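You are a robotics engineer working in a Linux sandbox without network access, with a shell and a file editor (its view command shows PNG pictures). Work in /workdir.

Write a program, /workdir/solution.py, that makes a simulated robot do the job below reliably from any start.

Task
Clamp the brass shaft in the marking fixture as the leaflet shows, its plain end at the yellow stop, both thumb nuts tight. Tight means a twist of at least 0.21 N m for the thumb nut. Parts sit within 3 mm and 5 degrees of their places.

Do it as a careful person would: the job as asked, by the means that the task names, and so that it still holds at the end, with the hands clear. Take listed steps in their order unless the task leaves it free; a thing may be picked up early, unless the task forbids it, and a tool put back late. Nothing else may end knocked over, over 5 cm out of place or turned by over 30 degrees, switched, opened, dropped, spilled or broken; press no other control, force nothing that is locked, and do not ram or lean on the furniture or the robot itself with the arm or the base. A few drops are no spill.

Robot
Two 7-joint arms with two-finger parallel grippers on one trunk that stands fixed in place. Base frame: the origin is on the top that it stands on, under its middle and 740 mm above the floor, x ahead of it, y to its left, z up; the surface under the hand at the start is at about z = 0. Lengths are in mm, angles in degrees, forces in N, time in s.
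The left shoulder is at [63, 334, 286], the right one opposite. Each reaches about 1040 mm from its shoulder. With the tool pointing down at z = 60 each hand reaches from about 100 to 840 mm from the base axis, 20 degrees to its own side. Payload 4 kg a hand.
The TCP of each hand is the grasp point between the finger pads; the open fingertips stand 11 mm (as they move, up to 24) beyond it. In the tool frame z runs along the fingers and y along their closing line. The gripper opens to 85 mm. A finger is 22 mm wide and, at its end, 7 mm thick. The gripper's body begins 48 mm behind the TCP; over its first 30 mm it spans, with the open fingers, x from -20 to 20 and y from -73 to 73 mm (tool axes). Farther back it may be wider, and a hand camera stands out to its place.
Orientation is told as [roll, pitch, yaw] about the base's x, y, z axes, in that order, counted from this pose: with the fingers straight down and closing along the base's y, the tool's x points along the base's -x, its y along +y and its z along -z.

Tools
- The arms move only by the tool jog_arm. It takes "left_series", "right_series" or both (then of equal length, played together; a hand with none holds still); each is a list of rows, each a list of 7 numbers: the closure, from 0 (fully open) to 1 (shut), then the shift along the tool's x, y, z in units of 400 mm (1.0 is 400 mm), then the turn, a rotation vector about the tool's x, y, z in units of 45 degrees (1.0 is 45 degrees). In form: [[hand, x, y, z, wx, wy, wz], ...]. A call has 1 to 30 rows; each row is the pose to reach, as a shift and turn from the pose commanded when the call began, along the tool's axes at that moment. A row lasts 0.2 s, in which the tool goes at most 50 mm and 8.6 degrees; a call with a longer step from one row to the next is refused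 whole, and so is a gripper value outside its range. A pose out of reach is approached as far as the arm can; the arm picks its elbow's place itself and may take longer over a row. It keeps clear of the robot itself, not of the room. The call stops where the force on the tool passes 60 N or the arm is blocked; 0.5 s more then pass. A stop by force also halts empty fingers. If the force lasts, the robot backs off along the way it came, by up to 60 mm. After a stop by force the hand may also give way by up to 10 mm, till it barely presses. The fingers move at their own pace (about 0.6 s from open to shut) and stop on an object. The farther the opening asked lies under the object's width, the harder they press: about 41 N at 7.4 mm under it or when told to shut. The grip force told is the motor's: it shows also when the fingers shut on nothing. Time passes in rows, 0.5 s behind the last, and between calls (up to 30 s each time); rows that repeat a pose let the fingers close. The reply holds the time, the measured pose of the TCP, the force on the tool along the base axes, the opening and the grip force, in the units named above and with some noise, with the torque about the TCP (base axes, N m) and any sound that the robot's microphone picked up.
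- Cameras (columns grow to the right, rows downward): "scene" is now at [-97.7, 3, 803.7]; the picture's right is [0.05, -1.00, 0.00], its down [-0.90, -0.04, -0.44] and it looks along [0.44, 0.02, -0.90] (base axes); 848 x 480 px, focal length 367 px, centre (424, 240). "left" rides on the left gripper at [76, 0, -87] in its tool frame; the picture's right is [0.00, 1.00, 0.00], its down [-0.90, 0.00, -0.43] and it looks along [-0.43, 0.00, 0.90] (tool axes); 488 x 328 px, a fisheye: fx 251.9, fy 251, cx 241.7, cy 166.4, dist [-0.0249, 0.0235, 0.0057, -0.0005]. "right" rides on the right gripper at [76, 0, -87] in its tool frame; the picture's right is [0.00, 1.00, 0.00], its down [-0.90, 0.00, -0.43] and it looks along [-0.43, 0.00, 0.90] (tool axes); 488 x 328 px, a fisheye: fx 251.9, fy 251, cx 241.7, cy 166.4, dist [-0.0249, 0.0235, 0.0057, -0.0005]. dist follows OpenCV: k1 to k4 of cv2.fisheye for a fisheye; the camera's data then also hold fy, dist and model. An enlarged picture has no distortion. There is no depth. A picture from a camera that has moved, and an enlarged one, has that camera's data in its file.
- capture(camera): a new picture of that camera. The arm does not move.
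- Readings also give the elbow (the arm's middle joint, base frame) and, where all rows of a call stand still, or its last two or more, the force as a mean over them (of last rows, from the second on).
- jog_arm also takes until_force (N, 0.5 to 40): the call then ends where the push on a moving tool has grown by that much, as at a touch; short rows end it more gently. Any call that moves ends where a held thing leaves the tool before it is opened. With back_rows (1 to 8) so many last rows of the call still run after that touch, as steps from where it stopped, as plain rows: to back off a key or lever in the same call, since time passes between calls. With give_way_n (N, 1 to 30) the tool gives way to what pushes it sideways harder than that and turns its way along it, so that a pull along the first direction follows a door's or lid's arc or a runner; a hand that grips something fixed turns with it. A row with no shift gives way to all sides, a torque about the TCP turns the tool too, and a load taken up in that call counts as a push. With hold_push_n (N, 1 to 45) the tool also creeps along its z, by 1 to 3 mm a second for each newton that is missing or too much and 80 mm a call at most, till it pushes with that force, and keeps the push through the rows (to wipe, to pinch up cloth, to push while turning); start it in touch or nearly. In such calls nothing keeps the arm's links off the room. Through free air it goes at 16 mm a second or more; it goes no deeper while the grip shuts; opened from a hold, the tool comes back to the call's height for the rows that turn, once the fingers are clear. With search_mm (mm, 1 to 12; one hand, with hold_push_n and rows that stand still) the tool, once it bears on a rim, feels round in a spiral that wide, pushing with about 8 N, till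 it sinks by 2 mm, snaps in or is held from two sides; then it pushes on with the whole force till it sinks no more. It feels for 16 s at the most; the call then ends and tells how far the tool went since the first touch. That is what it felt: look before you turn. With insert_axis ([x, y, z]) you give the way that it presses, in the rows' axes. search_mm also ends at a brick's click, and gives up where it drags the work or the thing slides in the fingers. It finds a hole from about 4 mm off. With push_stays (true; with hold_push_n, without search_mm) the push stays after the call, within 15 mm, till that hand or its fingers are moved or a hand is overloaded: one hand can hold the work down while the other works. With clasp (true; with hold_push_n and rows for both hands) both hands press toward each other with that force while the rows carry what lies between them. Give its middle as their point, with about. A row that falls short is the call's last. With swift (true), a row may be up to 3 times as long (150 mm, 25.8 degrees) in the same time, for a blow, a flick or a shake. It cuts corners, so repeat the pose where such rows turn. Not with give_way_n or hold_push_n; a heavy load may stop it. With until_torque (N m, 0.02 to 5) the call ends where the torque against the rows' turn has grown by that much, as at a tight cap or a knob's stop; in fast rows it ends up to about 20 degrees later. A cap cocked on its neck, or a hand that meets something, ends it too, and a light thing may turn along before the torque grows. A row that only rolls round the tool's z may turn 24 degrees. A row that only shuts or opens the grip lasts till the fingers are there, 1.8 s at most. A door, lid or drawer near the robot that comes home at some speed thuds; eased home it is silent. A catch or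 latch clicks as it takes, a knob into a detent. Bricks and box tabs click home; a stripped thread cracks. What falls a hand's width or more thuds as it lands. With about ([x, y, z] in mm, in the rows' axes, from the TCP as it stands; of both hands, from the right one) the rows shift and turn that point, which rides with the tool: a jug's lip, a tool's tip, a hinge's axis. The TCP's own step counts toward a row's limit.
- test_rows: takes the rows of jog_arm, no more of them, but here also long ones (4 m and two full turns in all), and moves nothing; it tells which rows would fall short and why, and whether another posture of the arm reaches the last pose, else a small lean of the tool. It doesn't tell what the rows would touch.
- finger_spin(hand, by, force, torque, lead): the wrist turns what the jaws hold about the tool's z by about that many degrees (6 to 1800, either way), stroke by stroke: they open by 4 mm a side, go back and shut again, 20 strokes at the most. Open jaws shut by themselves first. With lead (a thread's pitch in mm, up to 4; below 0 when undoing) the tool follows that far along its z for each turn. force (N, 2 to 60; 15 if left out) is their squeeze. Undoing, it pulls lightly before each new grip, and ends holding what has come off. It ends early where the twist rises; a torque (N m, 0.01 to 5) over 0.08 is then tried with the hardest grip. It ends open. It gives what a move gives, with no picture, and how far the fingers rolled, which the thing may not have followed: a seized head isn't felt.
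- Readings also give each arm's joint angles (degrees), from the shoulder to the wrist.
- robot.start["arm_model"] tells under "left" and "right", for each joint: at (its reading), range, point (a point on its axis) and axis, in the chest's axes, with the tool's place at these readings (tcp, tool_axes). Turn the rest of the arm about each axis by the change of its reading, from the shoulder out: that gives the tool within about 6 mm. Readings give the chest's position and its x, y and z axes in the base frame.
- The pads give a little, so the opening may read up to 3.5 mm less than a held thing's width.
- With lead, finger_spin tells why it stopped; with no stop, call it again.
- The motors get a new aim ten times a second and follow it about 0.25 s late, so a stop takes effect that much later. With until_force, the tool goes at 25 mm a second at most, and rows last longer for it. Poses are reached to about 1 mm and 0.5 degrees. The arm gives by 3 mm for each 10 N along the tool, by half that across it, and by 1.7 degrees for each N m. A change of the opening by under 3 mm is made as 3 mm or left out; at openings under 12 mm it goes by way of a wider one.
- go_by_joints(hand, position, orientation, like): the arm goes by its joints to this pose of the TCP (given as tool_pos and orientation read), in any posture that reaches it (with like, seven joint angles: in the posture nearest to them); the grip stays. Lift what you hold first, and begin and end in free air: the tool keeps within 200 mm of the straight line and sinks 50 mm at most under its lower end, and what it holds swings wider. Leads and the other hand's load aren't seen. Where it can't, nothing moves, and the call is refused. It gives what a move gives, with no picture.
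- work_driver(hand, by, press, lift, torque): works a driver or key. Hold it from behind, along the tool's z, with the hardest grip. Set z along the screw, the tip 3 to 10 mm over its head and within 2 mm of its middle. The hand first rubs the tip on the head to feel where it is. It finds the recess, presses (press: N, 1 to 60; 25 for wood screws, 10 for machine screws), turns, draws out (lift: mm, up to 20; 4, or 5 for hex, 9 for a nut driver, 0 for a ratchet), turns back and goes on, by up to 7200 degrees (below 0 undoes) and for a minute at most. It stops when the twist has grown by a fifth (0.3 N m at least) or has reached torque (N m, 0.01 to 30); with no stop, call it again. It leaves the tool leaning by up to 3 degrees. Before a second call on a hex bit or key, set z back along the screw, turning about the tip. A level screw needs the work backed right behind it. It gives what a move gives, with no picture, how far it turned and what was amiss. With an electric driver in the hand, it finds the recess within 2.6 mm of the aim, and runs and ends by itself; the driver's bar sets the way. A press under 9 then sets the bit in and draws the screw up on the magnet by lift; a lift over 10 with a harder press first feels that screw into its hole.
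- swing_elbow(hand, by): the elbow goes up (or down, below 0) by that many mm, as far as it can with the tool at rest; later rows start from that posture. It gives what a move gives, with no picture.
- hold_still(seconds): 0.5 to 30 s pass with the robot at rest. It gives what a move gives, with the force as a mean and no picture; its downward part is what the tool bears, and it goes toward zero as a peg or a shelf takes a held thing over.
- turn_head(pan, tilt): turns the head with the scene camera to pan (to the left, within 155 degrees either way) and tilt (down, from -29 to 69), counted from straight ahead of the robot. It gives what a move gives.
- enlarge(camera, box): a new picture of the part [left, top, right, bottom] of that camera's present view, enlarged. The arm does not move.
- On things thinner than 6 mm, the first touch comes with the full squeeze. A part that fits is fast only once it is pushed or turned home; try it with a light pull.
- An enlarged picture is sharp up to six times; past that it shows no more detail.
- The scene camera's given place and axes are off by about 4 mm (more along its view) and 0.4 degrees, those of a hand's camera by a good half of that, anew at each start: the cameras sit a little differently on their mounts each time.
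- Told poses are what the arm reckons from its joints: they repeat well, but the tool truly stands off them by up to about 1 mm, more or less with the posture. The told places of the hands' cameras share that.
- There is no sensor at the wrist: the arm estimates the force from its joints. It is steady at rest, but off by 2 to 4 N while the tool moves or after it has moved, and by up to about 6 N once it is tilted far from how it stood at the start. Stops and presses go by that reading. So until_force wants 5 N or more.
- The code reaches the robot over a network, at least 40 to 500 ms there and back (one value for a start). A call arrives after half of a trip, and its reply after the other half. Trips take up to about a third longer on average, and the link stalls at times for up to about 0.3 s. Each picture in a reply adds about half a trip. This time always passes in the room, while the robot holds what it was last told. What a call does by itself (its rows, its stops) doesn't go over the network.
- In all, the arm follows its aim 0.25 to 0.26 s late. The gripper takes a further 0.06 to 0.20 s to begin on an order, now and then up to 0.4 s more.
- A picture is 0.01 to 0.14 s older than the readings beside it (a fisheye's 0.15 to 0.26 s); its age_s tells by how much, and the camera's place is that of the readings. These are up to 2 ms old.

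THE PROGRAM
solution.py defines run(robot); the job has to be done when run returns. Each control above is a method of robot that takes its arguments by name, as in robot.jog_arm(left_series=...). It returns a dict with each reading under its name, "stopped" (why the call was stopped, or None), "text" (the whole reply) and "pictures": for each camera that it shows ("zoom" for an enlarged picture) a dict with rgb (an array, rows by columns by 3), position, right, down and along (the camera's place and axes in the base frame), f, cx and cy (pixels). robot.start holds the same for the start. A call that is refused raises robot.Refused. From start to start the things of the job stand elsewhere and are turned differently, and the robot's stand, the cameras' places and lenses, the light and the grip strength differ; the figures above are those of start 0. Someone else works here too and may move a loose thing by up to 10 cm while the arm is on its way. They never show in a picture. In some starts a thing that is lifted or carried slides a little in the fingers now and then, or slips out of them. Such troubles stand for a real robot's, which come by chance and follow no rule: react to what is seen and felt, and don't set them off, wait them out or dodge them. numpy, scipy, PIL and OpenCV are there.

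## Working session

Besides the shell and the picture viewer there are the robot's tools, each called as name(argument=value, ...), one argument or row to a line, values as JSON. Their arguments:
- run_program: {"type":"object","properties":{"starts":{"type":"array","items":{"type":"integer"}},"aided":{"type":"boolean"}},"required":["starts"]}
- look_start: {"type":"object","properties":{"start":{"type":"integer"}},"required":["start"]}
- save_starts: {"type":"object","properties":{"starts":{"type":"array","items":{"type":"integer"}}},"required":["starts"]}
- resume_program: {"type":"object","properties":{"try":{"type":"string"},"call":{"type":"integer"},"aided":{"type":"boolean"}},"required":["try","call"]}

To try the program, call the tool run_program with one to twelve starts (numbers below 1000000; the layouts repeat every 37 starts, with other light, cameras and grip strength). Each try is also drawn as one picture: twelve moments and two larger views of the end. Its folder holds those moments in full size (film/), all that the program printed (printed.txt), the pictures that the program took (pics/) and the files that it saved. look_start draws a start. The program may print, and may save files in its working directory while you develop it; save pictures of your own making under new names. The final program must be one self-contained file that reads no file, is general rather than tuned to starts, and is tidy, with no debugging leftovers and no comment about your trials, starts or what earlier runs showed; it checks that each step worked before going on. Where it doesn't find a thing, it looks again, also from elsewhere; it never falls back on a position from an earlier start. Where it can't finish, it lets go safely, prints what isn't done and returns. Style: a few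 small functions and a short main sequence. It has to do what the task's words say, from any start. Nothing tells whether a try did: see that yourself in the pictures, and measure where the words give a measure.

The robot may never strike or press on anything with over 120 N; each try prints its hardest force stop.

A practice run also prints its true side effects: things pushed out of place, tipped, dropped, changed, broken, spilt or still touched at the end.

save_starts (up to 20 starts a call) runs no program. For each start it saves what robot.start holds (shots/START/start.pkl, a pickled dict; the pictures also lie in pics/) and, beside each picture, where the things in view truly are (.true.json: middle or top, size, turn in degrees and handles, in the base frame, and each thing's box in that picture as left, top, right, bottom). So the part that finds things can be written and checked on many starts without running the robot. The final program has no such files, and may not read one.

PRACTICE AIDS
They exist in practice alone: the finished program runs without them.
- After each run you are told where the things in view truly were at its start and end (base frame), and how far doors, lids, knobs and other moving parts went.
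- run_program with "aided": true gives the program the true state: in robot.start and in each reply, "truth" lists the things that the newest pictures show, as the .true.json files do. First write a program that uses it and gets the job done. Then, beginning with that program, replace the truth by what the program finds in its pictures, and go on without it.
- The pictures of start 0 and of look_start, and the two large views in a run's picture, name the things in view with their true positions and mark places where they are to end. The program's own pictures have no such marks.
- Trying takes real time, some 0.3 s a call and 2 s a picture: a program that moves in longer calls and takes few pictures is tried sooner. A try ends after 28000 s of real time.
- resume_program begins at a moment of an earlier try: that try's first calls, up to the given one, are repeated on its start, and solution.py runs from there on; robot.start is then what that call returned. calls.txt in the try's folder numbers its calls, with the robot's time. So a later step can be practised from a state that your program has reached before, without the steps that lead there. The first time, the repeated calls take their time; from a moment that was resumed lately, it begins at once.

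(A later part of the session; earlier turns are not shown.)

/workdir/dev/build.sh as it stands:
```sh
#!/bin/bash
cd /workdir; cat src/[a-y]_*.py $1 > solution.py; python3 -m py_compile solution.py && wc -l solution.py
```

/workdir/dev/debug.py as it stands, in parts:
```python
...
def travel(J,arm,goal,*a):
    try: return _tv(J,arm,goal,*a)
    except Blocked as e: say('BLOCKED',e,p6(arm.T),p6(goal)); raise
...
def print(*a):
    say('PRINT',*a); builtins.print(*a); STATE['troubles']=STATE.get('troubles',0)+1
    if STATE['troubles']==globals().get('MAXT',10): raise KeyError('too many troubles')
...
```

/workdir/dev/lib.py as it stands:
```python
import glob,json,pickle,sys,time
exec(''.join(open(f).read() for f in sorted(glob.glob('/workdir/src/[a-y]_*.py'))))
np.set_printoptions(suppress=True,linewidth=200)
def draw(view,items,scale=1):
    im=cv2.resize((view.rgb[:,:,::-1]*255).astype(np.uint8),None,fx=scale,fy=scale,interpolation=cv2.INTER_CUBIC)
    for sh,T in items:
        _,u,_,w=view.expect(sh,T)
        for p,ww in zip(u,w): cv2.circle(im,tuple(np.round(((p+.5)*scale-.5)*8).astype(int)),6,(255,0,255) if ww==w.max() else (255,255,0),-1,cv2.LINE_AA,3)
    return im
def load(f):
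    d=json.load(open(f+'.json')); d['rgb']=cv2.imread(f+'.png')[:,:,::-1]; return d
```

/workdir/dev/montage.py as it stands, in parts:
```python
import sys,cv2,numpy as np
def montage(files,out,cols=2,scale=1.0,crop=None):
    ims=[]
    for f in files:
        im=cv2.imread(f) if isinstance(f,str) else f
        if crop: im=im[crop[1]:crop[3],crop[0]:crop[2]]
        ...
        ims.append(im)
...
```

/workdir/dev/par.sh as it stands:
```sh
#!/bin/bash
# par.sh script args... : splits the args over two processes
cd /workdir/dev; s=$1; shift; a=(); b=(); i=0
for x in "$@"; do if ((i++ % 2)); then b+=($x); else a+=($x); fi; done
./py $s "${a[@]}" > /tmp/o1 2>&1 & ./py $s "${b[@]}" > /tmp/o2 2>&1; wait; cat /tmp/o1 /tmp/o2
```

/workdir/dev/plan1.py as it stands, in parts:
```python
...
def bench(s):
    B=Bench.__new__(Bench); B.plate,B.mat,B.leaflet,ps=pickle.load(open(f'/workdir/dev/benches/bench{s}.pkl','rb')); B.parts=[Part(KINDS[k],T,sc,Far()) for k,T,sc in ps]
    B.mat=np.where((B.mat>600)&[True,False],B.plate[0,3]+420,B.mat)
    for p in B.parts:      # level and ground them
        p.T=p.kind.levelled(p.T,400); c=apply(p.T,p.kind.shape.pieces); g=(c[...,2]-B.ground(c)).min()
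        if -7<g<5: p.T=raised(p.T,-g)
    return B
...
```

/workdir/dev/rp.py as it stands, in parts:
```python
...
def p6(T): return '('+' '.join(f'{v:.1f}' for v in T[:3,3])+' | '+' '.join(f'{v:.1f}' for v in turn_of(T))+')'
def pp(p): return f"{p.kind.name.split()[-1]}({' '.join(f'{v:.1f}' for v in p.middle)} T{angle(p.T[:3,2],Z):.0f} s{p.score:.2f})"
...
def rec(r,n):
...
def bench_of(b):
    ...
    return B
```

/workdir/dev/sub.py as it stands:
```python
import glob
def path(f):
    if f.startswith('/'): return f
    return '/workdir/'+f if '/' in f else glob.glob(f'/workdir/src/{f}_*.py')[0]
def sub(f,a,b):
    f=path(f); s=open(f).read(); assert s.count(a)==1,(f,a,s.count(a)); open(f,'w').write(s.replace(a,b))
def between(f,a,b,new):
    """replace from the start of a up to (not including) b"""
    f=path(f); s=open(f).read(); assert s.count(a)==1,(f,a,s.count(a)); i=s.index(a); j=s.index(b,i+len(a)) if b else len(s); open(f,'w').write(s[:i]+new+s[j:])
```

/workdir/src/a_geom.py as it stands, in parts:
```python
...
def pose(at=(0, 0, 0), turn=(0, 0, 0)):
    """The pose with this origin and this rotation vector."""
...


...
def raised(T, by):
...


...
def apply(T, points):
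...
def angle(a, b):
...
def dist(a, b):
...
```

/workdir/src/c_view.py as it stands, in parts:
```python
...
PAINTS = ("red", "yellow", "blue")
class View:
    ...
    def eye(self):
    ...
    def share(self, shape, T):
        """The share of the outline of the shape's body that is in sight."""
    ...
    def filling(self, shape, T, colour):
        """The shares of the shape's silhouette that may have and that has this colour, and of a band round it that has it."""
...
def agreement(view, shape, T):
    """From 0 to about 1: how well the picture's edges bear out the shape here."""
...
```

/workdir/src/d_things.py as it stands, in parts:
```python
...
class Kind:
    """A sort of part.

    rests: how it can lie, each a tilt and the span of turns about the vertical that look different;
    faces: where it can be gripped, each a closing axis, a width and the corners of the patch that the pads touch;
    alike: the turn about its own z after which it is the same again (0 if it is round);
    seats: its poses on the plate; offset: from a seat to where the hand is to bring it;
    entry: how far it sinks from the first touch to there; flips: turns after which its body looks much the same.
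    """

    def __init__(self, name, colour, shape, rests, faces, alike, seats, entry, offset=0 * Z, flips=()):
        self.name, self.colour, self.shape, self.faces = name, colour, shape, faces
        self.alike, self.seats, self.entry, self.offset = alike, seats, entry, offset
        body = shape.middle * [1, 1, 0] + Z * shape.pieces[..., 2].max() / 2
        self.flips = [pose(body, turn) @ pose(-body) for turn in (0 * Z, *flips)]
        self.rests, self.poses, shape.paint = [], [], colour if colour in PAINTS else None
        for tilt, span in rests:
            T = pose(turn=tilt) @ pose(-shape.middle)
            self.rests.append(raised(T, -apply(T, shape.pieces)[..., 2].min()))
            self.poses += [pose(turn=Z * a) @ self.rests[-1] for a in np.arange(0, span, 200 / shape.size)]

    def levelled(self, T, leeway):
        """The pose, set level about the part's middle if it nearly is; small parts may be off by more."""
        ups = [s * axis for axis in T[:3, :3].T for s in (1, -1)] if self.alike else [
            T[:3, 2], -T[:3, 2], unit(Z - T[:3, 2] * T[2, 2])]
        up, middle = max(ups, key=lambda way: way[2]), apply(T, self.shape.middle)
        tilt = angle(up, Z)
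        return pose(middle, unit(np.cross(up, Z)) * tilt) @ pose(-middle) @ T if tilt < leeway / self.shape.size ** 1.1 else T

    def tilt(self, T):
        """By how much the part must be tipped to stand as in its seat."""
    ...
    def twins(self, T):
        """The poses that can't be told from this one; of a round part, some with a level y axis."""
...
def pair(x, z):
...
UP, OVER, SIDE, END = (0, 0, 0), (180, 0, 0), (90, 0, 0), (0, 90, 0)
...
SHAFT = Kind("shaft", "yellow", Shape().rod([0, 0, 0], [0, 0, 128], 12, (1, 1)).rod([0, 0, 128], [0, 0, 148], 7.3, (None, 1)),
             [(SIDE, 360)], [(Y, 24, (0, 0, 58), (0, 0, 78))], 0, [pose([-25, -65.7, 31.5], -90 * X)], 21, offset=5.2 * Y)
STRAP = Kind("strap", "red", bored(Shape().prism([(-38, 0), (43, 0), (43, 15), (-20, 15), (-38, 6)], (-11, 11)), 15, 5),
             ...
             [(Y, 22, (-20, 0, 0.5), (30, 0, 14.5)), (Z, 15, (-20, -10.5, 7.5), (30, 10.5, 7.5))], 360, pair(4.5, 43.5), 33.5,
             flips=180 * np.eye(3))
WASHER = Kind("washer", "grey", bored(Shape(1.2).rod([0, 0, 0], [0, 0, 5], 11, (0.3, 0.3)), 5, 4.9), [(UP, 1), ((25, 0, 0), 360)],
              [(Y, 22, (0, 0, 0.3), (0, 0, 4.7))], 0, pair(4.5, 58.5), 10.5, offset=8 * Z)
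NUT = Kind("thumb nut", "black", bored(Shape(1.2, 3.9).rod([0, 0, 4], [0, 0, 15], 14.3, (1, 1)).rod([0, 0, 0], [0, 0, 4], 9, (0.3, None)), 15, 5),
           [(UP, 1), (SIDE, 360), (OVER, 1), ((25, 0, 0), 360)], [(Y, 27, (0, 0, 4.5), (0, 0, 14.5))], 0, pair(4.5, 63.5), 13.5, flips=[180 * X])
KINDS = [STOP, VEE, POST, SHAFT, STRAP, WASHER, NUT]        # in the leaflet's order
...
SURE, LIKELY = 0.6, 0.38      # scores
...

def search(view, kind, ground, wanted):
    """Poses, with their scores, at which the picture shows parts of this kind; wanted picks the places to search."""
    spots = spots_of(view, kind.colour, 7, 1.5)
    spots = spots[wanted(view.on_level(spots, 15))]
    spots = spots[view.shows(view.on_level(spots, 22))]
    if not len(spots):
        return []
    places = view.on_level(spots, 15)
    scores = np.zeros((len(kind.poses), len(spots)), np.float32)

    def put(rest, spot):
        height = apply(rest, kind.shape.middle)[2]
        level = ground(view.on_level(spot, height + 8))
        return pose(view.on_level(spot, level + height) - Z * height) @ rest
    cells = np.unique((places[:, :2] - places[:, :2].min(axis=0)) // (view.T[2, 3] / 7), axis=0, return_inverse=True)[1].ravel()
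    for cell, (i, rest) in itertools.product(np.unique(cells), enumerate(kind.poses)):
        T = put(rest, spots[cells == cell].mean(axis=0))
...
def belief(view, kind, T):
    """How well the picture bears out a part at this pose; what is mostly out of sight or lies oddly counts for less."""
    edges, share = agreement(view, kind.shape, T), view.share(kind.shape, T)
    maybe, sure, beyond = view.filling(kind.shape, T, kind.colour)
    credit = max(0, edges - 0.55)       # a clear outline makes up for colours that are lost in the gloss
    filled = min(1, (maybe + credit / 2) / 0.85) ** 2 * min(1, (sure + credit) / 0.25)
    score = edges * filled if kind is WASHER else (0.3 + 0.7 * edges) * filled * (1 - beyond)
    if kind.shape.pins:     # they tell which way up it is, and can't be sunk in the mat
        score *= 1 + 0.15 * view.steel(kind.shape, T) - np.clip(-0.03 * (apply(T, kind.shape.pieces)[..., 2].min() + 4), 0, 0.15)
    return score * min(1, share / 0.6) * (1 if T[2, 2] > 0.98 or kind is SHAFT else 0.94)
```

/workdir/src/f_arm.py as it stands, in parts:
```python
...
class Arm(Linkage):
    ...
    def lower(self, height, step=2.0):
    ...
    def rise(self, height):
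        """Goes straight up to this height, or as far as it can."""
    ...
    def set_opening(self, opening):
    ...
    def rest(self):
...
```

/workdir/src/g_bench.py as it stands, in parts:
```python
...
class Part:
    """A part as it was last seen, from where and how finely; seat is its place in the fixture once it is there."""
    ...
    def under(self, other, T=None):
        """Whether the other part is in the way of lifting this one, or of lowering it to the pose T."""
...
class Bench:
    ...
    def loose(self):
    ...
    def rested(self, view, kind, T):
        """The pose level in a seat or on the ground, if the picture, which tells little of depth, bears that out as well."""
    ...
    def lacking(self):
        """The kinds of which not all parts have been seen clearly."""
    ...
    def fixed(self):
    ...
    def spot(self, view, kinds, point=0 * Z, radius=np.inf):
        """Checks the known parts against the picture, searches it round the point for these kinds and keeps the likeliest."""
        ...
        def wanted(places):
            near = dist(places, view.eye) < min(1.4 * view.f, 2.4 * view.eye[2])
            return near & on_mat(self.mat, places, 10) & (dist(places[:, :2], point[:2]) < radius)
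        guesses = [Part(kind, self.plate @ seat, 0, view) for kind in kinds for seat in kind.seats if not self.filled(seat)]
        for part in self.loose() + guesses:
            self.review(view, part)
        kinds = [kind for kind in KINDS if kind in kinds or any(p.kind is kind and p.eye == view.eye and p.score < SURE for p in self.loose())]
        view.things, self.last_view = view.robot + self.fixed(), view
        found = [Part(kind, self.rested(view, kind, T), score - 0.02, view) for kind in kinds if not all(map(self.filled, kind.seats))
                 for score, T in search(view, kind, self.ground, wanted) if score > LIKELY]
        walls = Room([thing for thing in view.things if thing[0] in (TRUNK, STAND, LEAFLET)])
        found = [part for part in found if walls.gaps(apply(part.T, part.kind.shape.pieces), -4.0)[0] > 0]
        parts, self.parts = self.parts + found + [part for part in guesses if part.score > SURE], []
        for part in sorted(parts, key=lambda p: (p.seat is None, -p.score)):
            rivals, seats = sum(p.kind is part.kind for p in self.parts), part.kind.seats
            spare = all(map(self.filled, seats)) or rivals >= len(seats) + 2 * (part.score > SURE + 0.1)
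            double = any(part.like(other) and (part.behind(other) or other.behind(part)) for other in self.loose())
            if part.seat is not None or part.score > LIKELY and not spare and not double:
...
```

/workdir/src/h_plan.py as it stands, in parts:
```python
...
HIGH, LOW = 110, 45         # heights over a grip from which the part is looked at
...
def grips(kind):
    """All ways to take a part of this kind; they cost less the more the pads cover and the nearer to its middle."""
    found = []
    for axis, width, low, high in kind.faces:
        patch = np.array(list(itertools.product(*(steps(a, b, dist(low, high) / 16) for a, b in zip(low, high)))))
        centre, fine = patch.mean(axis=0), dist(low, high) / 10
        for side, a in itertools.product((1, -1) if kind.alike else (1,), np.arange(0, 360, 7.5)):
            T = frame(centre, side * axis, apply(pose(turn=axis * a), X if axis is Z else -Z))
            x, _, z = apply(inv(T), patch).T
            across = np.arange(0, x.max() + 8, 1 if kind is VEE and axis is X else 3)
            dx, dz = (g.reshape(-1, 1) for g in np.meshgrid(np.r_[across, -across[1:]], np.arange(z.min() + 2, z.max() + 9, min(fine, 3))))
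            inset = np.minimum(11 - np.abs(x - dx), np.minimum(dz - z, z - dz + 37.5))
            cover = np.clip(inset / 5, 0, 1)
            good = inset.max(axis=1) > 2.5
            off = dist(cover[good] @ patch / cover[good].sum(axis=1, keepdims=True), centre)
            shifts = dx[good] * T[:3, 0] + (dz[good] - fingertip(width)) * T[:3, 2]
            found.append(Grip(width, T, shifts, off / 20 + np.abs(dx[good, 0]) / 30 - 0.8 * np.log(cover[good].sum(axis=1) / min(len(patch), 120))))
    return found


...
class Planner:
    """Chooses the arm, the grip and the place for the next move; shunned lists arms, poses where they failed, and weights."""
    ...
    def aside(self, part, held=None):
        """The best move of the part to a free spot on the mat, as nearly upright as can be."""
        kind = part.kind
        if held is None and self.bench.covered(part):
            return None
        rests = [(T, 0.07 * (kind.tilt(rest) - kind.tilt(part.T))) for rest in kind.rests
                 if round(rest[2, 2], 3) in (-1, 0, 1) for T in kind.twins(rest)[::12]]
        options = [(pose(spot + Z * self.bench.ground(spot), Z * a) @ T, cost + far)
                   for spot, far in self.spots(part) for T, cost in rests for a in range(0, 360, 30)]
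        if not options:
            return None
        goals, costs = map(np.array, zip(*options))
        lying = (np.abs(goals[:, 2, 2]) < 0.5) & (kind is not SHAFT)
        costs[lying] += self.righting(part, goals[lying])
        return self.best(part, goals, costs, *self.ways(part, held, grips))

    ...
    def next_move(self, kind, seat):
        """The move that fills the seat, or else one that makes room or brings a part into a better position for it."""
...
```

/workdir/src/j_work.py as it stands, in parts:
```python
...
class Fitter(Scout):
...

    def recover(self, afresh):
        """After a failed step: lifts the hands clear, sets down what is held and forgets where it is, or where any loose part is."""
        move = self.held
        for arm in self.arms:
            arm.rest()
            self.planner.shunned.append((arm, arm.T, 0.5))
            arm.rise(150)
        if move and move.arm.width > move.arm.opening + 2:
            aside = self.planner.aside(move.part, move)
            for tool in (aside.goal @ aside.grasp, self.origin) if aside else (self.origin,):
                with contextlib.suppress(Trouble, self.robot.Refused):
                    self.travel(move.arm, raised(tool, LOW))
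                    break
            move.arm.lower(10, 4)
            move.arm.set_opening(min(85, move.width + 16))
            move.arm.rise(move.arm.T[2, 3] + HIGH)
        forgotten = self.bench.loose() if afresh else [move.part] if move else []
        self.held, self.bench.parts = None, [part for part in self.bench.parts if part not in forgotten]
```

```bash
cd /workdir; dev/py - <<'E'
from sub import *
sub('d','''             [(SIDE, 360)], [(Y, 24, (0, 0, 58), (0, 0, 78))], 0, [pose([-25, -65.7, 31.5], -90 * X)], 21, offset=5.2 * Y)''',
'''             [(SIDE, 360)], [(Y, 24, (0, 0, 58), (0, 0, 78))], 0, [pose([-25, -66.2, 31.5], -90 * X)], 21, offset=5.5 * Y,
             leans=[(90 + a) * X for a in (-25, -12, 12, 25)])''')
sub('d','''             flips=180 * np.eye(3))''','''             flips=180 * np.eye(3), leans=[a * Y for a in (-42, -20, 20, 42)])''')
sub('d','''[(UP, 1), ((25, 0, 0), 360)],
              [(Y, 22, (0, 0, 0.3), (0, 0, 4.7))], 0, pair(4.5, 58.5), 10.5, offset=8 * Z)''','''[(UP, 1)],
              [(Y, 22, (0, 0, 0.3), (0, 0, 4.7))], 0, pair(4.5, 58.5), 10.5, offset=8 * Z, leans=[25 * X])''')
sub('d','''[(UP, 1), (SIDE, 360), (OVER, 1), ((25, 0, 0), 360)], [(Y, 27, (0, 0, 4.5), (0, 0, 14.5))], 0, pair(4.5, 63.5), 13.5, flips=[180 * X])''',
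'''[(UP, 1), (SIDE, 360), (OVER, 1)], [(Y, 27, (0, 0, 4.5), (0, 0, 14.5))], 0, pair(4.5, 63.5), 13.5, flips=[180 * X], leans=[25 * X])''')
sub('d','''    entry: how far it sinks from the first touch to there; flips: turns after which its body looks much the same.
''','''    entry: how far it sinks from the first touch to there; flips: turns after which its body looks much the same;
    leans: tilts in which it may end up propped on something.
''')
sub('d','offset=0 * Z, flips=()):','offset=0 * Z, flips=(), leans=()):')
between('d','''        self.rests, self.poses, shape.paint = [], []''','''    def levelled''','''        shape.paint = colour if colour in PAINTS else None
        self.rests = [self.grounded(tilt) for tilt, _ in rests]
        self.lying, self.leaning = ([pose(turn=Z * a) @ self.grounded(tilt) for tilt, span in tilts for a in np.arange(0, span, 200 / shape.size)]
                                    for tilts in (rests, [(tilt, 360) for tilt in leans]))

    def grounded(self, tilt):
        """The pose with this tilt that has the part's middle over the origin and its lowest point level with it."""
        T = pose(turn=tilt) @ pose(-self.shape.middle)
        return raised(T, -apply(T, self.shape.pieces)[..., 2].min())

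''')
sub('d','''def search(view, kind, ground, wanted):
    """Poses, with their scores, at which the picture shows parts of this kind; wanted picks the places to search."""''',
'''def search(view, kind, poses, ground, wanted):
    """Where, and with what scores, the picture shows parts of this kind in about these poses; wanted picks the places to search."""''')
s=open(path('d')).read().replace('kind.poses','poses'); open(path('d'),'w').write(s)
sub('d','''(1 if T[2, 2] > 0.98 or kind is SHAFT else 0.94)''','''(1 if kind.tilt(T) < 11 else 0.94)''')
sub('g','''        found = [Part(kind, self.rested(view, kind, T), score - 0.02, view) for kind in kinds if not all(map(self.filled, kind.seats))
                 for score, T in search(view, kind, self.ground, wanted) if score > LIKELY]''',
'''        found = [Part(kind, self.rested(view, kind, T), score - 0.02, view) for kind in kinds if not all(map(self.filled, kind.seats))
                 for score, T in search(view, kind, kind.lying + kind.leaning * (kind in self.lacking()), self.ground, wanted) if score > LIKELY]''')
sub('h','''        rests = [(T, 0.07 * (kind.tilt(rest) - kind.tilt(part.T))) for rest in kind.rests
                 if round(rest[2, 2], 3) in (-1, 0, 1) for T in kind.twins(rest)[::12]]''',
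'''        rests = [(T, 0.07 * (kind.tilt(rest) - kind.tilt(part.T))) for rest in kind.rests for T in kind.twins(rest)[::12]]''')
sub('h','''        centre, fine = patch.mean(axis=0), dist(low, high) / 10
''','''        centre, fine = patch.mean(axis=0), dist(low, high) / 10
        ample = 5 if kind.alike or kind is WASHER else 8.5      # a round side must lie deep between the pads, or it rolls out
''')
sub('h','''            cover = np.clip(inset / 5, 0, 1)
            good = inset.max(axis=1) > 2.5''','''            cover = np.clip(inset / ample, 0, 1)
            good = inset.max(axis=1) > ample / 2''')
E
grep -n "poses\b" src/d_things.py | cut -c1-150; grep -rn "\.poses" dev/*.py | cut -c1-100
cat > dev/t2.py <<'E'
from rp import *
R='037_start13'
for n in (40,43,44,51,70,71,75):
    D,arms,v=rec(R,n); B=bench_of(D['before']); t=time.time()
    B.parts=[p for p in B.parts if p.kind is not SHAFT]
    B.spot(v,[KINDS[k] for k in D['kinds']],*D['near'])
    print(n,[KINDS[k].name[:4] for k in D['kinds']],[pp(p) for p in B.parts if p.kind is SHAFT],f'{time.time()-t:.1f}s')
    if any(p.kind is SHAFT for p in B.parts):
        P=Planner(B,arms)
        try:
            m=P.next_move(SHAFT,SHAFT.seats[0]); print('   ',pp(m.part),m.seat is not None,m.arm.side,round(m.cost,1),[round(angle((T@m.grasp)[:3,2],-Z)) for T in (m.start,m.goal)],p6(m.grasp))
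        except Trouble as e: print('   ',e,[pp(o) for p in B.parts if p.kind is SHAFT for o in B.parts if o is not p and p.under(o)])
E
dev/py dev/t2.py
```

```text
51:    seats: its poses on the plate; offset: from a seat to where the hand is to bring it;
89:        """The poses that can't be told from this one; of a round part, some with a level y axis."""
181:def search(view, kind, poses, ground, wanted):
182:    """Where, and with what scores, the picture shows parts of this kind in about these poses; wanted picks the places to search."""
189:    scores = np.zeros((len(poses), len(spots)), np.float32)
196:    for cell, (i, rest) in itertools.product(np.unique(cells), enumerate(poses)):
205:            alike = [j for j in tried if poses[i][2, :3] @ poses[j][2, :3] > 0.999]
206:            if len(alike) < 2 and all(abs(turn_of(poses[i] @ inv(poses[j]))[2]) > 40 for j in alike):
208:        fits = [fit([view], kind.shape, put(poses[i], spots[near[i].argmax()]), [5, 5, 5, 4, 4, 10], (4, 3, 3, 2, 2, 1, 1))
dev/t2.py:8:        SHAFT.poses=variant(tilts).poses; t=time.time()
40 ['shaf'] ['shaft(194.5 -223.0 34.8 T112 s0.58)'] 2.9s
    shaft(194.5 -223.0 34.8 T112 s0.58) True left 2.6 [14, 8] (-15.3 0.0 66.0 | 0.0 82.5 0.0)
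43 ['end ', 'vee ', 'heel', 'shaf', 'stra', 'wash', 'thum'] ['shaft(196.8 -224.3 34.5 T112 s0.56)'] 7.2s
    shaft(196.8 -224.3 34.5 T112 s0.56) True left 2.6 [14, 8] (-15.3 0.0 66.0 | 0.0 82.5 0.0)
44 ['shaf'] ['shaft(195.2 -223.7 33.5 T111 s0.65)'] 3.6s
    shaft(195.2 -223.7 33.5 T111 s0.65) True left 2.6 [13, 8] (-15.3 0.0 66.0 | 0.0 82.5 0.0)
51 ['shaf'] ['shaft(189.2 -245.7 12.3 T90 s0.52)'] 1.8s
    shaft(189.2 -245.7 12.3 T90 s0.52) True left 3.2 [0, 0] (-16.2 0.0 68.0 | 0.0 90.0 0.0)
70 ['end ', 'vee ', 'heel', 'shaf', 'stra', 'wash', 'thum'] ['shaft(195.1 -224.0 33.9 T111 s0.69)'] 6.9s
    shaft(195.1 -224.0 33.9 T111 s0.69) True left 2.6 [13, 8] (-15.3 0.0 66.0 | 0.0 82.5 0.0)
71 ['shaf'] ['shaft(194.8 -224.1 33.0 T110 s0.77)'] 5.0s
    shaft(194.8 -224.1 33.0 T110 s0.77) True left 2.6 [13, 8] (-15.3 0.0 66.0 | 0.0 82.5 0.0)
75 ['end ', 'vee ', 'heel', 'shaf', 'stra', 'wash', 'thum'] ['shaft(196.4 -222.5 33.5 T111 s0.76)'] 5.9s
    shaft(196.4 -222.5 33.5 T111 s0.76) True left 1.8 [6, 15] (-14.1 0.0 64.2 | 0.0 75.0 0.0)
```

```bash
cd /workdir; dev/par.sh plan1.py 0 1 2 4 5 7 9 11 13 14 15 16 20 21 23 24 25 26 27 29 30 33 34 35 | cut -c1-330
```

```text
0 block:l40 c7.9 L15/15
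2 block:l40 c8.1 L15/15 | nut>T0-0:l27 c4.2 L23/23
5 block:r40 c7.9 L15/15 | post:l18 c7.3 L52/38 | strap:r22 c5.0 L23/23 | nut>T0-0:r27 c4.0 L23/23 | nut>T0-0:l27 c4.3 L22/23
9 block:r40 c8.0 L15/15 | strap:l22 c5.4 L30/30 | washer:r22 c5.1 L15/15 | nut>T90-90:r27 c3.4 L8/8 | nut>T90-0:r27 c-0.2 L38/53
13 block:l40 c8.0 L15/15 | shaft:r24 c6.6 L15/21 | washer:r22 c5.1 L15/15 | nut>T0-0:r27 c3.8 L23/23 | !!thumb nutnut(206.3 -543.2 14.0 T90 s0.54)
15 block:l40 c8.3 L15/15 | nut>T0-0:l27 c4.0 L15/15
20 stop>T90-90:r40 c4.1 L0/0 | stop>T90-0:r40 c0.6 L45/45 | block:r40 c7.9 L15/15
23 stop>T90-90:r40 c3.5 L0/0 | stop:r40 c7.1 L53/38 | block:l40 c8.2 L15/15 | nut>T0-0:r27 c3.5 L15/15 | !!thumb nutnut(342.3 -327.7 17.9 T90 s0.57)
25 stop>T90-0:l40 c0.9 L30/60 | post>T0-0:l18 c3.3 L8/8 | block:r40 c8.1 L15/15 | strap:r22 c5.2 L30/30 | nut>T0-0:l27 c4.0 L15/15
27 stop>T90-90:r40 c5.0 L0/0 | stop:r40 c5.9 L45/45 | block:r40 c8.4 L15/15 | post:l18 c3.7 L30/30 | nut>T90-0:r27 c0.1 L52/38
30 block:r40 c10.0 L38/38 | block:r20 c5.9 L30/30 | post>T90-0:l18 c1.8 L38/53 | strap:l22 c5.3 L15/15
34 block:r40 c8.2 L15/15 | post:r18 c3.3 L23/23 | nut>T0-0:l27 c3.6 L15/15 | !!thumb nutnut(158.4 -393.3 14.0 T90 s0.56)
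1 block:r40 c8.2 L15/15 | strap>T0-0:r22 c8.0 L52/53 | nut>T28-0:r27 c2.0 L2/30 | nut>T0-0:r27 c4.0 L22/23
4 block:l40 c7.9 L15/15 | shaft:l24 c4.4 L22/23 | washer:r22 c5.2 L15/15 | nut>T0-0:r27 c3.8 L22/23 | nut>T0-0:r27 c4.4 L30/30
7 block:l40 c8.0 L15/15 | washer:r22 c5.1 L15/15
11 block:l40 c8.0 L15/15 | post:r18 c7.9 L52/38
14 block:l40 c8.1 L15/15 | shaft:r24 c7.1 L17/8 | strap>T0-0:l22 c7.3 L45/45 | washer:r22 c5.1 L15/15 | nut>T0-0:r27 c3.3 L15/15
16 stop>T0-0:l20 c5.2 L37/38 | block:r40 c8.0 L15/15 | post>T90-90:l18 c3.6 L0/0 | post:l18 c7.3 L53/38 | strap:r22 c7.5 L30/30 | nut>T0-0:r27 c4.5 L30/30
21 block:l40 c8.2 L15/15 | post>T90-90:r18 c4.1 L0/0 | post:r18 c6.7 L45/45 | !!strapstrap(385.4 -236.4 7.5 T0 s0.76) | !!thumb nutnut(402.1 -213.8 7.5 T0 s0.69)
24 stop>T90-90:l40 c3.8 L0/0 | stop>T90-0:r40 c-0.0 L45/45 | block:r40 c7.9 L15/15 | washer:l22 c5.4 L15/15 | nut>T0-0:r27 c4.5 L30/30 | !!thumb nutnut(157.0 -488.0 13.9 T90 s0.59)
26 block:l40 c7.9 L15/15 | shaft:l24 c4.4 L22/23 | washer:r22 c5.3 L30/30 | nut>T0-0:r27 c4.3 L30/30 | !!thumb nutnut(188.1 -496.9 16.4 T23 s0.60)
29 block:r40 c8.0 L15/15 | nut>T0-0:r27 c3.6 L15/15 | !!thumb nutnut(178.0 -516.3 7.5 T0 s0.53)
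33 stop:r40 c6.2 L30/60 | block:r40 c8.7 L15/15
35 block:r40 c8.1 L15/15 | block:l20 c6.3 L45/45 | post:r18 c4.6 L23/23 | nut>T0-0:l27 c4.8 L23/23
```

```bash
cd /workdir; sed -i 's/Part(KINDS\[k\],T,sc,Far()) for k,T,sc in ps/Part(KINDS[k],T,max(sc,.65),Far()) for k,T,sc in ps/' dev/plan1.py; dev/par.sh plan1.py 13 23 34 24 26 29 | cut -c1-330
```

```text
13 block:l40 c8.0 L15/15 | shaft:r24 c6.6 L15/21 | washer:r22 c5.1 L15/15 | nut>T90-90:r27 c3.2 L7/8 | nut>T90-0:l27 c-0.2 L45/45 | nut>T0-0:r27 c3.8 L23/23
34 block:r40 c8.2 L15/15 | post:r18 c3.3 L23/23 | nut>T0-0:l27 c3.6 L15/15 | nut>T90-90:r27 c4.8 L30/30 | nut>T90-0:r27 c-0.2 L30/60
26 block:l40 c7.9 L15/15 | shaft:l24 c4.4 L22/23 | washer:r22 c5.3 L30/30 | nut>T23-0:r27 c2.8 L10/30 | nut>T0-0:r27 c4.3 L30/30
23 stop>T90-90:r40 c3.5 L0/0 | stop:r40 c7.1 L53/38 | block:l40 c8.2 L15/15 | nut>T0-0:r27 c3.5 L15/15 | nut>T90-90:r27 c4.2 L0/0 | nut>T90-0:l27 c-0.3 L45/45
24 stop>T90-90:l40 c3.8 L0/0 | stop>T90-0:r40 c-0.0 L45/45 | block:r40 c7.9 L15/15 | washer:l22 c5.4 L15/15 | nut>T90-90:r27 c3.3 L22/23 | nut>T90-90:l27 c2.3 L0/0 | nut>T90-0:l27 c-0.3 L45/45 | nut>T0-0:l27 c4.0 L23/23 | nut>T0-0:r27 c4.5 L30/30
29 block:r40 c8.0 L15/15 | nut>T0-0:r27 c3.4 L15/15 | nut>T0-0:r27 c3.4 L15/15
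```

```bash
cd /workdir; grep -E "PRINT|FILL|left the tool|end real" runs/037_start12/log.txt | cut -c1-170; echo; grep -E "PRINT|FILL|left the tool|end real" runs/037_start15/log.txt | cut -c1-170; grep -h -A1 "finger_spin" runs/037_start1[1578]/log.txt | sed -E 's/\[[0-9., -]+\] \[[0-9., -]+\]$//' | cut -c1-190 | grep -v '^--' | head -70
```

```text
[65s c29] FILL end stop
[163s c81] FILL vee block
[216s c110] FILL vee block
[263s c142] FILL heel post
[341s c185] FILL heel post
[392s c218] FILL shaft
[467s c258] FILL strap
[559s c306] FILL strap
[646s c363] FILL washer
[716s c405] FILL washer
[740s c419] jog_arm stopped: stopped in row 4 (left hand): the held thing left the tool; the commanded pose is now the measured one |  [219.5, -315.9, 72.7] [162.2, -556.
[740s c419] PRINT Trying again: the left arm did not arrive (stopped in row 4 (left hand): the held thing left the tool; the commanded pose is now the measured one).
[922s c526] FILL thumb nut
[964s c551] jog_arm stopped: stopped in row 7 (right hand): the held thing left the tool; the commanded pose is now the measured one |  [161.9, 558.2, 331.3] [326.2, -426
[964s c551] PRINT Trying again: the right arm did not arrive (stopped in row 7 (right hand): the held thing left the tool; the commanded pose is now the measured one).
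[1157s c662] jog_arm stopped: stopped in row 14 (left hand): the held thing left the tool; the commanded pose is now the measured one |  [369.1, -379.5, 65.8] [161.0, -55
[1157s c662] PRINT Trying again: the left arm did not arrive (stopped in row 14 (left hand): the held thing left the tool; the commanded pose is now the measured one).
[1799s c1016] jog_arm stopped: stopped in row 16 (right hand): the held thing left the tool; the commanded pose is now the measured one | heard: thud [160.2, 558.1, 329.8
[1799s c1016] PRINT Trying again: the right arm did not arrive (stopped in row 16 (right hand): the held thing left the tool; the commanded pose is now the measured one).
[2190s c1138] FILL thumb nut
[2330s c1215] PRINT Trying again: no way was found to bring the thumb nut to its place.
[2658s c1309] PRINT The shaft is clamped and both thumb nuts are tight.
[2666s c1312] end real 3525 cpu 505 ['573340', '304008']

[42s c29] FILL end stop
[166s c100] FILL vee block
[216s c132] FILL vee block
[283s c174] FILL heel post
[322s c205] FILL heel post
[362s c238] FILL shaft
[436s c282] FILL strap
[498s c319] FILL strap
[524s c337] jog_arm stopped: stopped in row 4 (right hand): the held thing left the tool; the commanded pose is now the measured one |  [163.1, 558.2, 331.8] [367.8, -152
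[524s c337] PRINT Trying again: the right arm did not arrive (stopped in row 4 (right hand): the held thing left the tool; the commanded pose is now the measured one).
[608s c398] FILL washer
[647s c428] FILL washer
[694s c466] FILL thumb nut
[929s c504] FILL thumb nut
[958s c523] PRINT Trying again: the thumb nut is not in the fingers as it was taken.
[961s c526] jog_arm stopped: stopped in row 1 (left hand): the held thing left the tool; the commanded pose is now the measured one |  [146.9, -296.1, 75.9] [161.5, -558.
[1041s c585] jog_arm stopped: stopped in row 7 (right hand): the held thing left the tool; the commanded pose is now the measured one | heard: thud [161.6, 558.7, 329.3] 
[1041s c585] PRINT Trying again: the right arm did not arrive (stopped in row 7 (right hand): the held thing left the tool; the commanded pose is now the measured one).
[1366s c685] PRINT The shaft is clamped and both thumb nuts are tight.
[1377s c689] end real 2017 cpu 214 ['560812', '408112']
[919s c559] finger_spin stopped: None | fingers rolled: 900.0 strokes: 6 
[919s c559]   spin 900 0.3 left 5.0
[991s c560] finger_spin stopped: None | fingers rolled: 900.0 strokes: 6 
[991s c560]   spin 900 0.3 left 2.0
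[1040s c561] finger_spin stopped: None | fingers rolled: 382.0 strokes: 5 
[1040s c561]   spin 382 0.3 left 1.3
[1053s c563] finger_spin stopped: the twist at the wrist rose to the torque asked for | fingers rolled: 12.0 strokes: 2 
[1053s c563]   spin 300 0.3 left 0.1
[1161s c597] finger_spin stopped: None | fingers rolled: 880.0 strokes: 6 
[1161s c597]   spin 900 0.3 left 3.5
[1232s c598] finger_spin stopped: None | fingers rolled: 890.0 strokes: 6 
[1232s c598]   spin 900 0.3 left 0.6
[1263s c599] finger_spin stopped: None | fingers rolled: 300.0 strokes: 3 
[1263s c599]   spin 300 0.3 left -0.5
[1288s c600] finger_spin stopped: the twist at the wrist rose to the torque asked for | fingers rolled: 124.0 strokes: 3 
[1288s c600]   spin 300 0.3 left -0.4
[798s c497] finger_spin stopped: None | fingers rolled: 900.0 strokes: 6 
[798s c497]   spin 900 0.3 left 4.2
[870s c498] finger_spin stopped: None | fingers rolled: 900.0 strokes: 6 
[870s c498]   spin 900 0.3 left 1.0
[901s c499] finger_spin stopped: None | fingers rolled: 300.0 strokes: 3 
[901s c499]   spin 300 0.3 left -0.5
[925s c500] finger_spin stopped: the twist at the wrist rose to the torque asked for | fingers rolled: 101.0 strokes: 4 
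[925s c500]   spin 300 0.3 left -1.3
[1244s c678] finger_spin stopped: None | fingers rolled: 900.0 strokes: 6 
[1244s c678]   spin 900 0.3 left 3.3
[1304s c679] finger_spin stopped: None | fingers rolled: 770.0 strokes: 5 
[1304s c679]   spin 900 0.3 left -0.7
[1334s c680] finger_spin stopped: None | fingers rolled: 300.0 strokes: 3 
[1334s c680]   spin 300 0.3 left -1.6
[1362s c681] finger_spin stopped: the twist at the wrist rose to the torque asked for | fingers rolled: 202.0 strokes: 3 
[1362s c681]   spin 300 0.2810863899159288 left -2.7
[898s c496] finger_spin stopped: None | fingers rolled: 840.0 strokes: 6 
[898s c496]   spin 900 0.3 left 4.8
[970s c497] finger_spin stopped: None | fingers rolled: 900.0 strokes: 6 
[970s c497]   spin 900 0.3 left 2.1
[1021s c498] finger_spin stopped: the twist at the wrist rose to the torque asked for | fingers rolled: 454.0 strokes: 5 
[1021s c498]   spin 486 0.3 left 1.3
[1174s c559] finger_spin stopped: None | fingers rolled: 900.0 strokes: 6 
[1174s c559]   spin 900 0.3 left 4.0
[1234s c560] finger_spin stopped: None | fingers rolled: 760.0 strokes: 5 
[1234s c560]   spin 900 0.3 left 1.9
[1276s c561] finger_spin stopped: None | fingers rolled: 392.0 strokes: 4 
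[1276s c561]   spin 392 0.3 left 0.3
[1302s c562] finger_spin stopped: the twist at the wrist rose to the torque asked for | fingers rolled: 162.0 strokes: 4 
[1302s c562]   spin 300 0.3 left 0.2
[730s c441] finger_spin stopped: None | fingers rolled: 900.0 strokes: 6 
[730s c441]   spin 900 0.3 left 4.4
[802s c442] finger_spin stopped: None | fingers rolled: 900.0 strokes: 6 
[802s c442]   spin 900 0.3 left 2.2
[842s c443] finger_spin stopped: the twist at the wrist rose to the torque asked for | fingers rolled: 347.0 strokes: 4 
[842s c443]   spin 380 0.3 left 1.5
[954s c480] finger_spin stopped: None | fingers rolled: 900.0 strokes: 6 
[954s c480]   spin 900 0.3 left 5.3
[1016s c481] finger_spin stopped: None | fingers rolled: 810.0 strokes: 6 
[1016s c481]   spin 900 0.3 left 3.5
[1070s c483] finger_spin stopped: the twist at the wrist rose to the torque asked for | fingers rolled: 459.0 strokes: 5 
[1070s c483]   spin 475 0.3 left -0.3
```

```bash
cd /workdir; dev/py - <<'E'
from sub import *
between('j','    def recover(self, afresh):','        forgotten =','''    def put_away(self, move):
        """Sets down a part that is held amiss: on a free spot, or where it was taken if it is long and still over that place."""
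        arm = move.arm
        if move.part.kind.shape.size < 40 or dist(arm.T[:2, 3], self.origin[:2, 3]) > 10:
            arm.rise(150)
            aside = self.planner.aside(move.part, move)
            for tool in (aside.goal @ aside.grasp, self.origin) if aside else (self.origin,):
                with contextlib.suppress(Trouble, self.robot.Refused):
                    self.travel(arm, raised(tool, LOW))
                    break
        arm.lower(10, 4)
        arm.set_opening(min(85, move.width + 16))
        arm.rise(arm.T[2, 3] + HIGH)

    def recover(self, afresh):
        """After a failed step: sets down what is held, lifts the hands clear and forgets where that part is, or where any loose part is."""
        move = self.held
        for arm in self.arms:
            arm.rest()
            self.planner.shunned.append((arm, arm.T, 0.5))
            if move and move.arm is arm and arm.width > arm.opening + 2:
                self.put_away(move)
            arm.rise(150)
''')
E
dev/py -c "
from lib import *
print([(k.name,round(k.shape.size,1),len(k.lying),len(k.leaning)) for k in KINDS])"
dev/lf 037_start12 1138 1260 230 | head -70
```

```text
[('end stop', np.float64(33.7), 184, 0), ('vee block', np.float64(30.2), 166, 0), ('heel post', np.float64(28.2), 53, 0), ('shaft', np.float64(75.0), 135, 540), ('strap', np.float64(42.6), 308, 308), ('washer', np.float64(11.3), 1, 21), ('thumb nut', np.float64(16.2), 32, 30)]
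c1138 v201_spot lack ['thumb nut']
c1138 confirm nut(256.3 -105.4 90.5 T0 s0.00) SEATED TRUE[ 2.7 0.4 -2.5]T0
c1138 FILL thumb nut
c1149 v202_spot nut(139.1 -339.4 9.0 T0 s0.93)
c1157 v205_spot nut(142.1 -340.0 9.1 T0 s0.55) lack ['thumb nut']
c1163 v206_spot lack ['thumb nut']
c1167 v207_spot lack ['thumb nut']
c1172 v208_spot lack ['thumb nut']
c1177 v209_spot lack ['thumb nut']
c1185 v210_spot lack ['thumb nut']
c1190 v211_spot lack ['thumb nut']
c1194 v212_spot lack ['thumb nut']
c1198 v213_spot nut(141.8 -340.1 9.0 T0 s0.66)
c1202 v214_spot nut(142.0 -339.7 9.0 T0 s0.54) lack ['thumb nut']
c1206 v215_spot lack ['thumb nut']
c1211 v216_spot nut(140.9 -337.8 8.9 T0 s0.75)
c1215 v217_spot nut(142.3 -340.0 9.0 T0 s0.54) lack ['thumb nut']
c1215 surveyed; leaflet (456.2 -68.1 0 | 0 0 -2.1) [[551.0, -73.0, 133.0]]
c1215 PRINT Trying again: no way was found to bring the thumb nut to its place.
c1229 v218_spot nut(142.7 -339.2 8.9 T0 s0.91)
c1237 v221_spot nut(141.3 -340.0 9.0 T0 s0.76)
c1237 surveyed; leaflet (460.7 -68.9 0 | 0 0 -2.3) []
c1237 plan nut(141.3 -340.0 9.0 T0 s0.76) ASIDE left w27 c4.0 L23/23 TRUE[-0.3 1. -1. ]T0
c1241 TEST left : row 27, 29, 30 (row 27: the arm would meet the other arm; short by 4.0 mm and 0 degrees; another posture of the arm reaches the last pose)
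c1248 v222_spot nut(141.0 -339.8 9.0 T0 s0.67)
c1248 plan nut(141.0 -339.8 9.0 T0 s0.67) ASIDE left w27 c2.9 L23/23 TRUE[-0. 0.8 -1. ]T0
c1252 v223_spot nut(140.9 -339.8 9.0 T0 s0.86)
c1252 plan nut(140.9 -339.8 9.0 T0 s0.86) ASIDE left w27 c2.9 L23/23 TRUE[ 0.1 0.8 -1. ]T0
c1254 touch left 0.8 moved [ 0. 0.1 -4.5] dF [0.6 0.3 0.5]
c1258 v224_hold slip (0.3 1.0 -0.4 | -0.1 0.1 0.1) a0.92 w27.5 nut(140.9 -341.1 53.6 T0 s0.86) ASIDE left w27 c2.9 L23/23 TRUE[ 0.1 1.1 -1.6]T0
```

```bash
cd /workdir; dev/py dev/montage.py /tmp/m.png 3 0.6 runs/037_start12/v205*.jpg runs/037_start12/v214*.jpg runs/037_start12/v217*.jpg runs/037_start12/v221*.jpg runs/037_start12/v222*.jpg runs/037_start12/v223*.jpg; dev/py - <<'E'
from rp import *
for n in (205,214,217,221,222,223):
    D,arms,v=rec('037_start12',n); B=bench_of(D['after']); v.things=v.robot+B.fixed(); p=B.loose()[0]
    print(n,round(agreement(v,NUT.shape,p.T),2),round(v.share(NUT.shape,p.T),2),np.round(v.filling(NUT.shape,p.T,'black'),2),round(belief(v,NUT,p.T),2))
E
```

```text
205 0.55 1.0 [1.   0.74 0.23] 0.53
214 0.53 1.0 [1.   0.73 0.23] 0.52
217 0.55 1.0 [1.   0.66 0.24] 0.52
221 0.6 1.0 [1.   0.55 0.04] 0.69
222 0.46 1.0 [1.   0.87 0.  ] 0.62
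223 0.77 1.0 [1.   0.78 0.  ] 0.84
```

View /tmp/m.png

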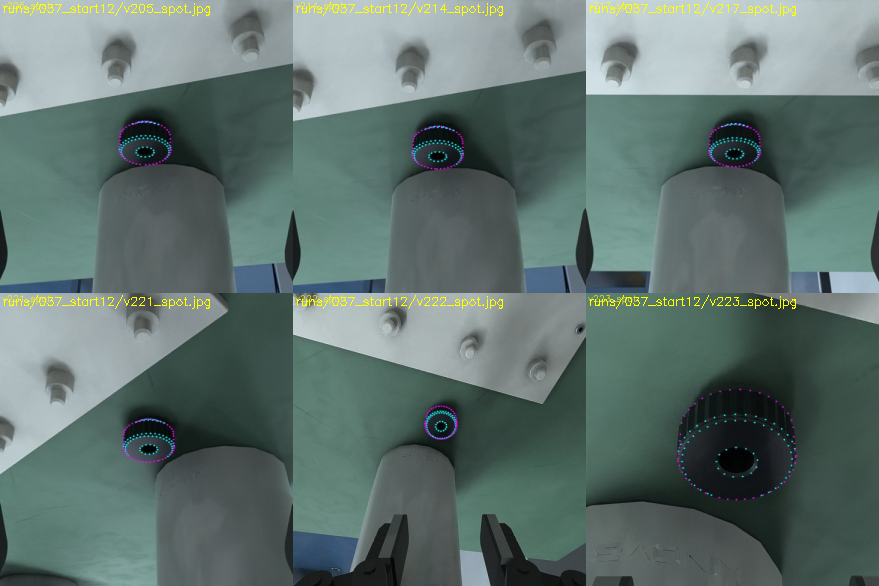

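```bash
cd /workdir; dev/build.sh "src/z_main.py dev/debug.py"; free -m | head -2
```

```text
1787 solution.py
               total        used        free      shared  buff/cache   available
Mem:            3984         355        2976          13         899        3629
```

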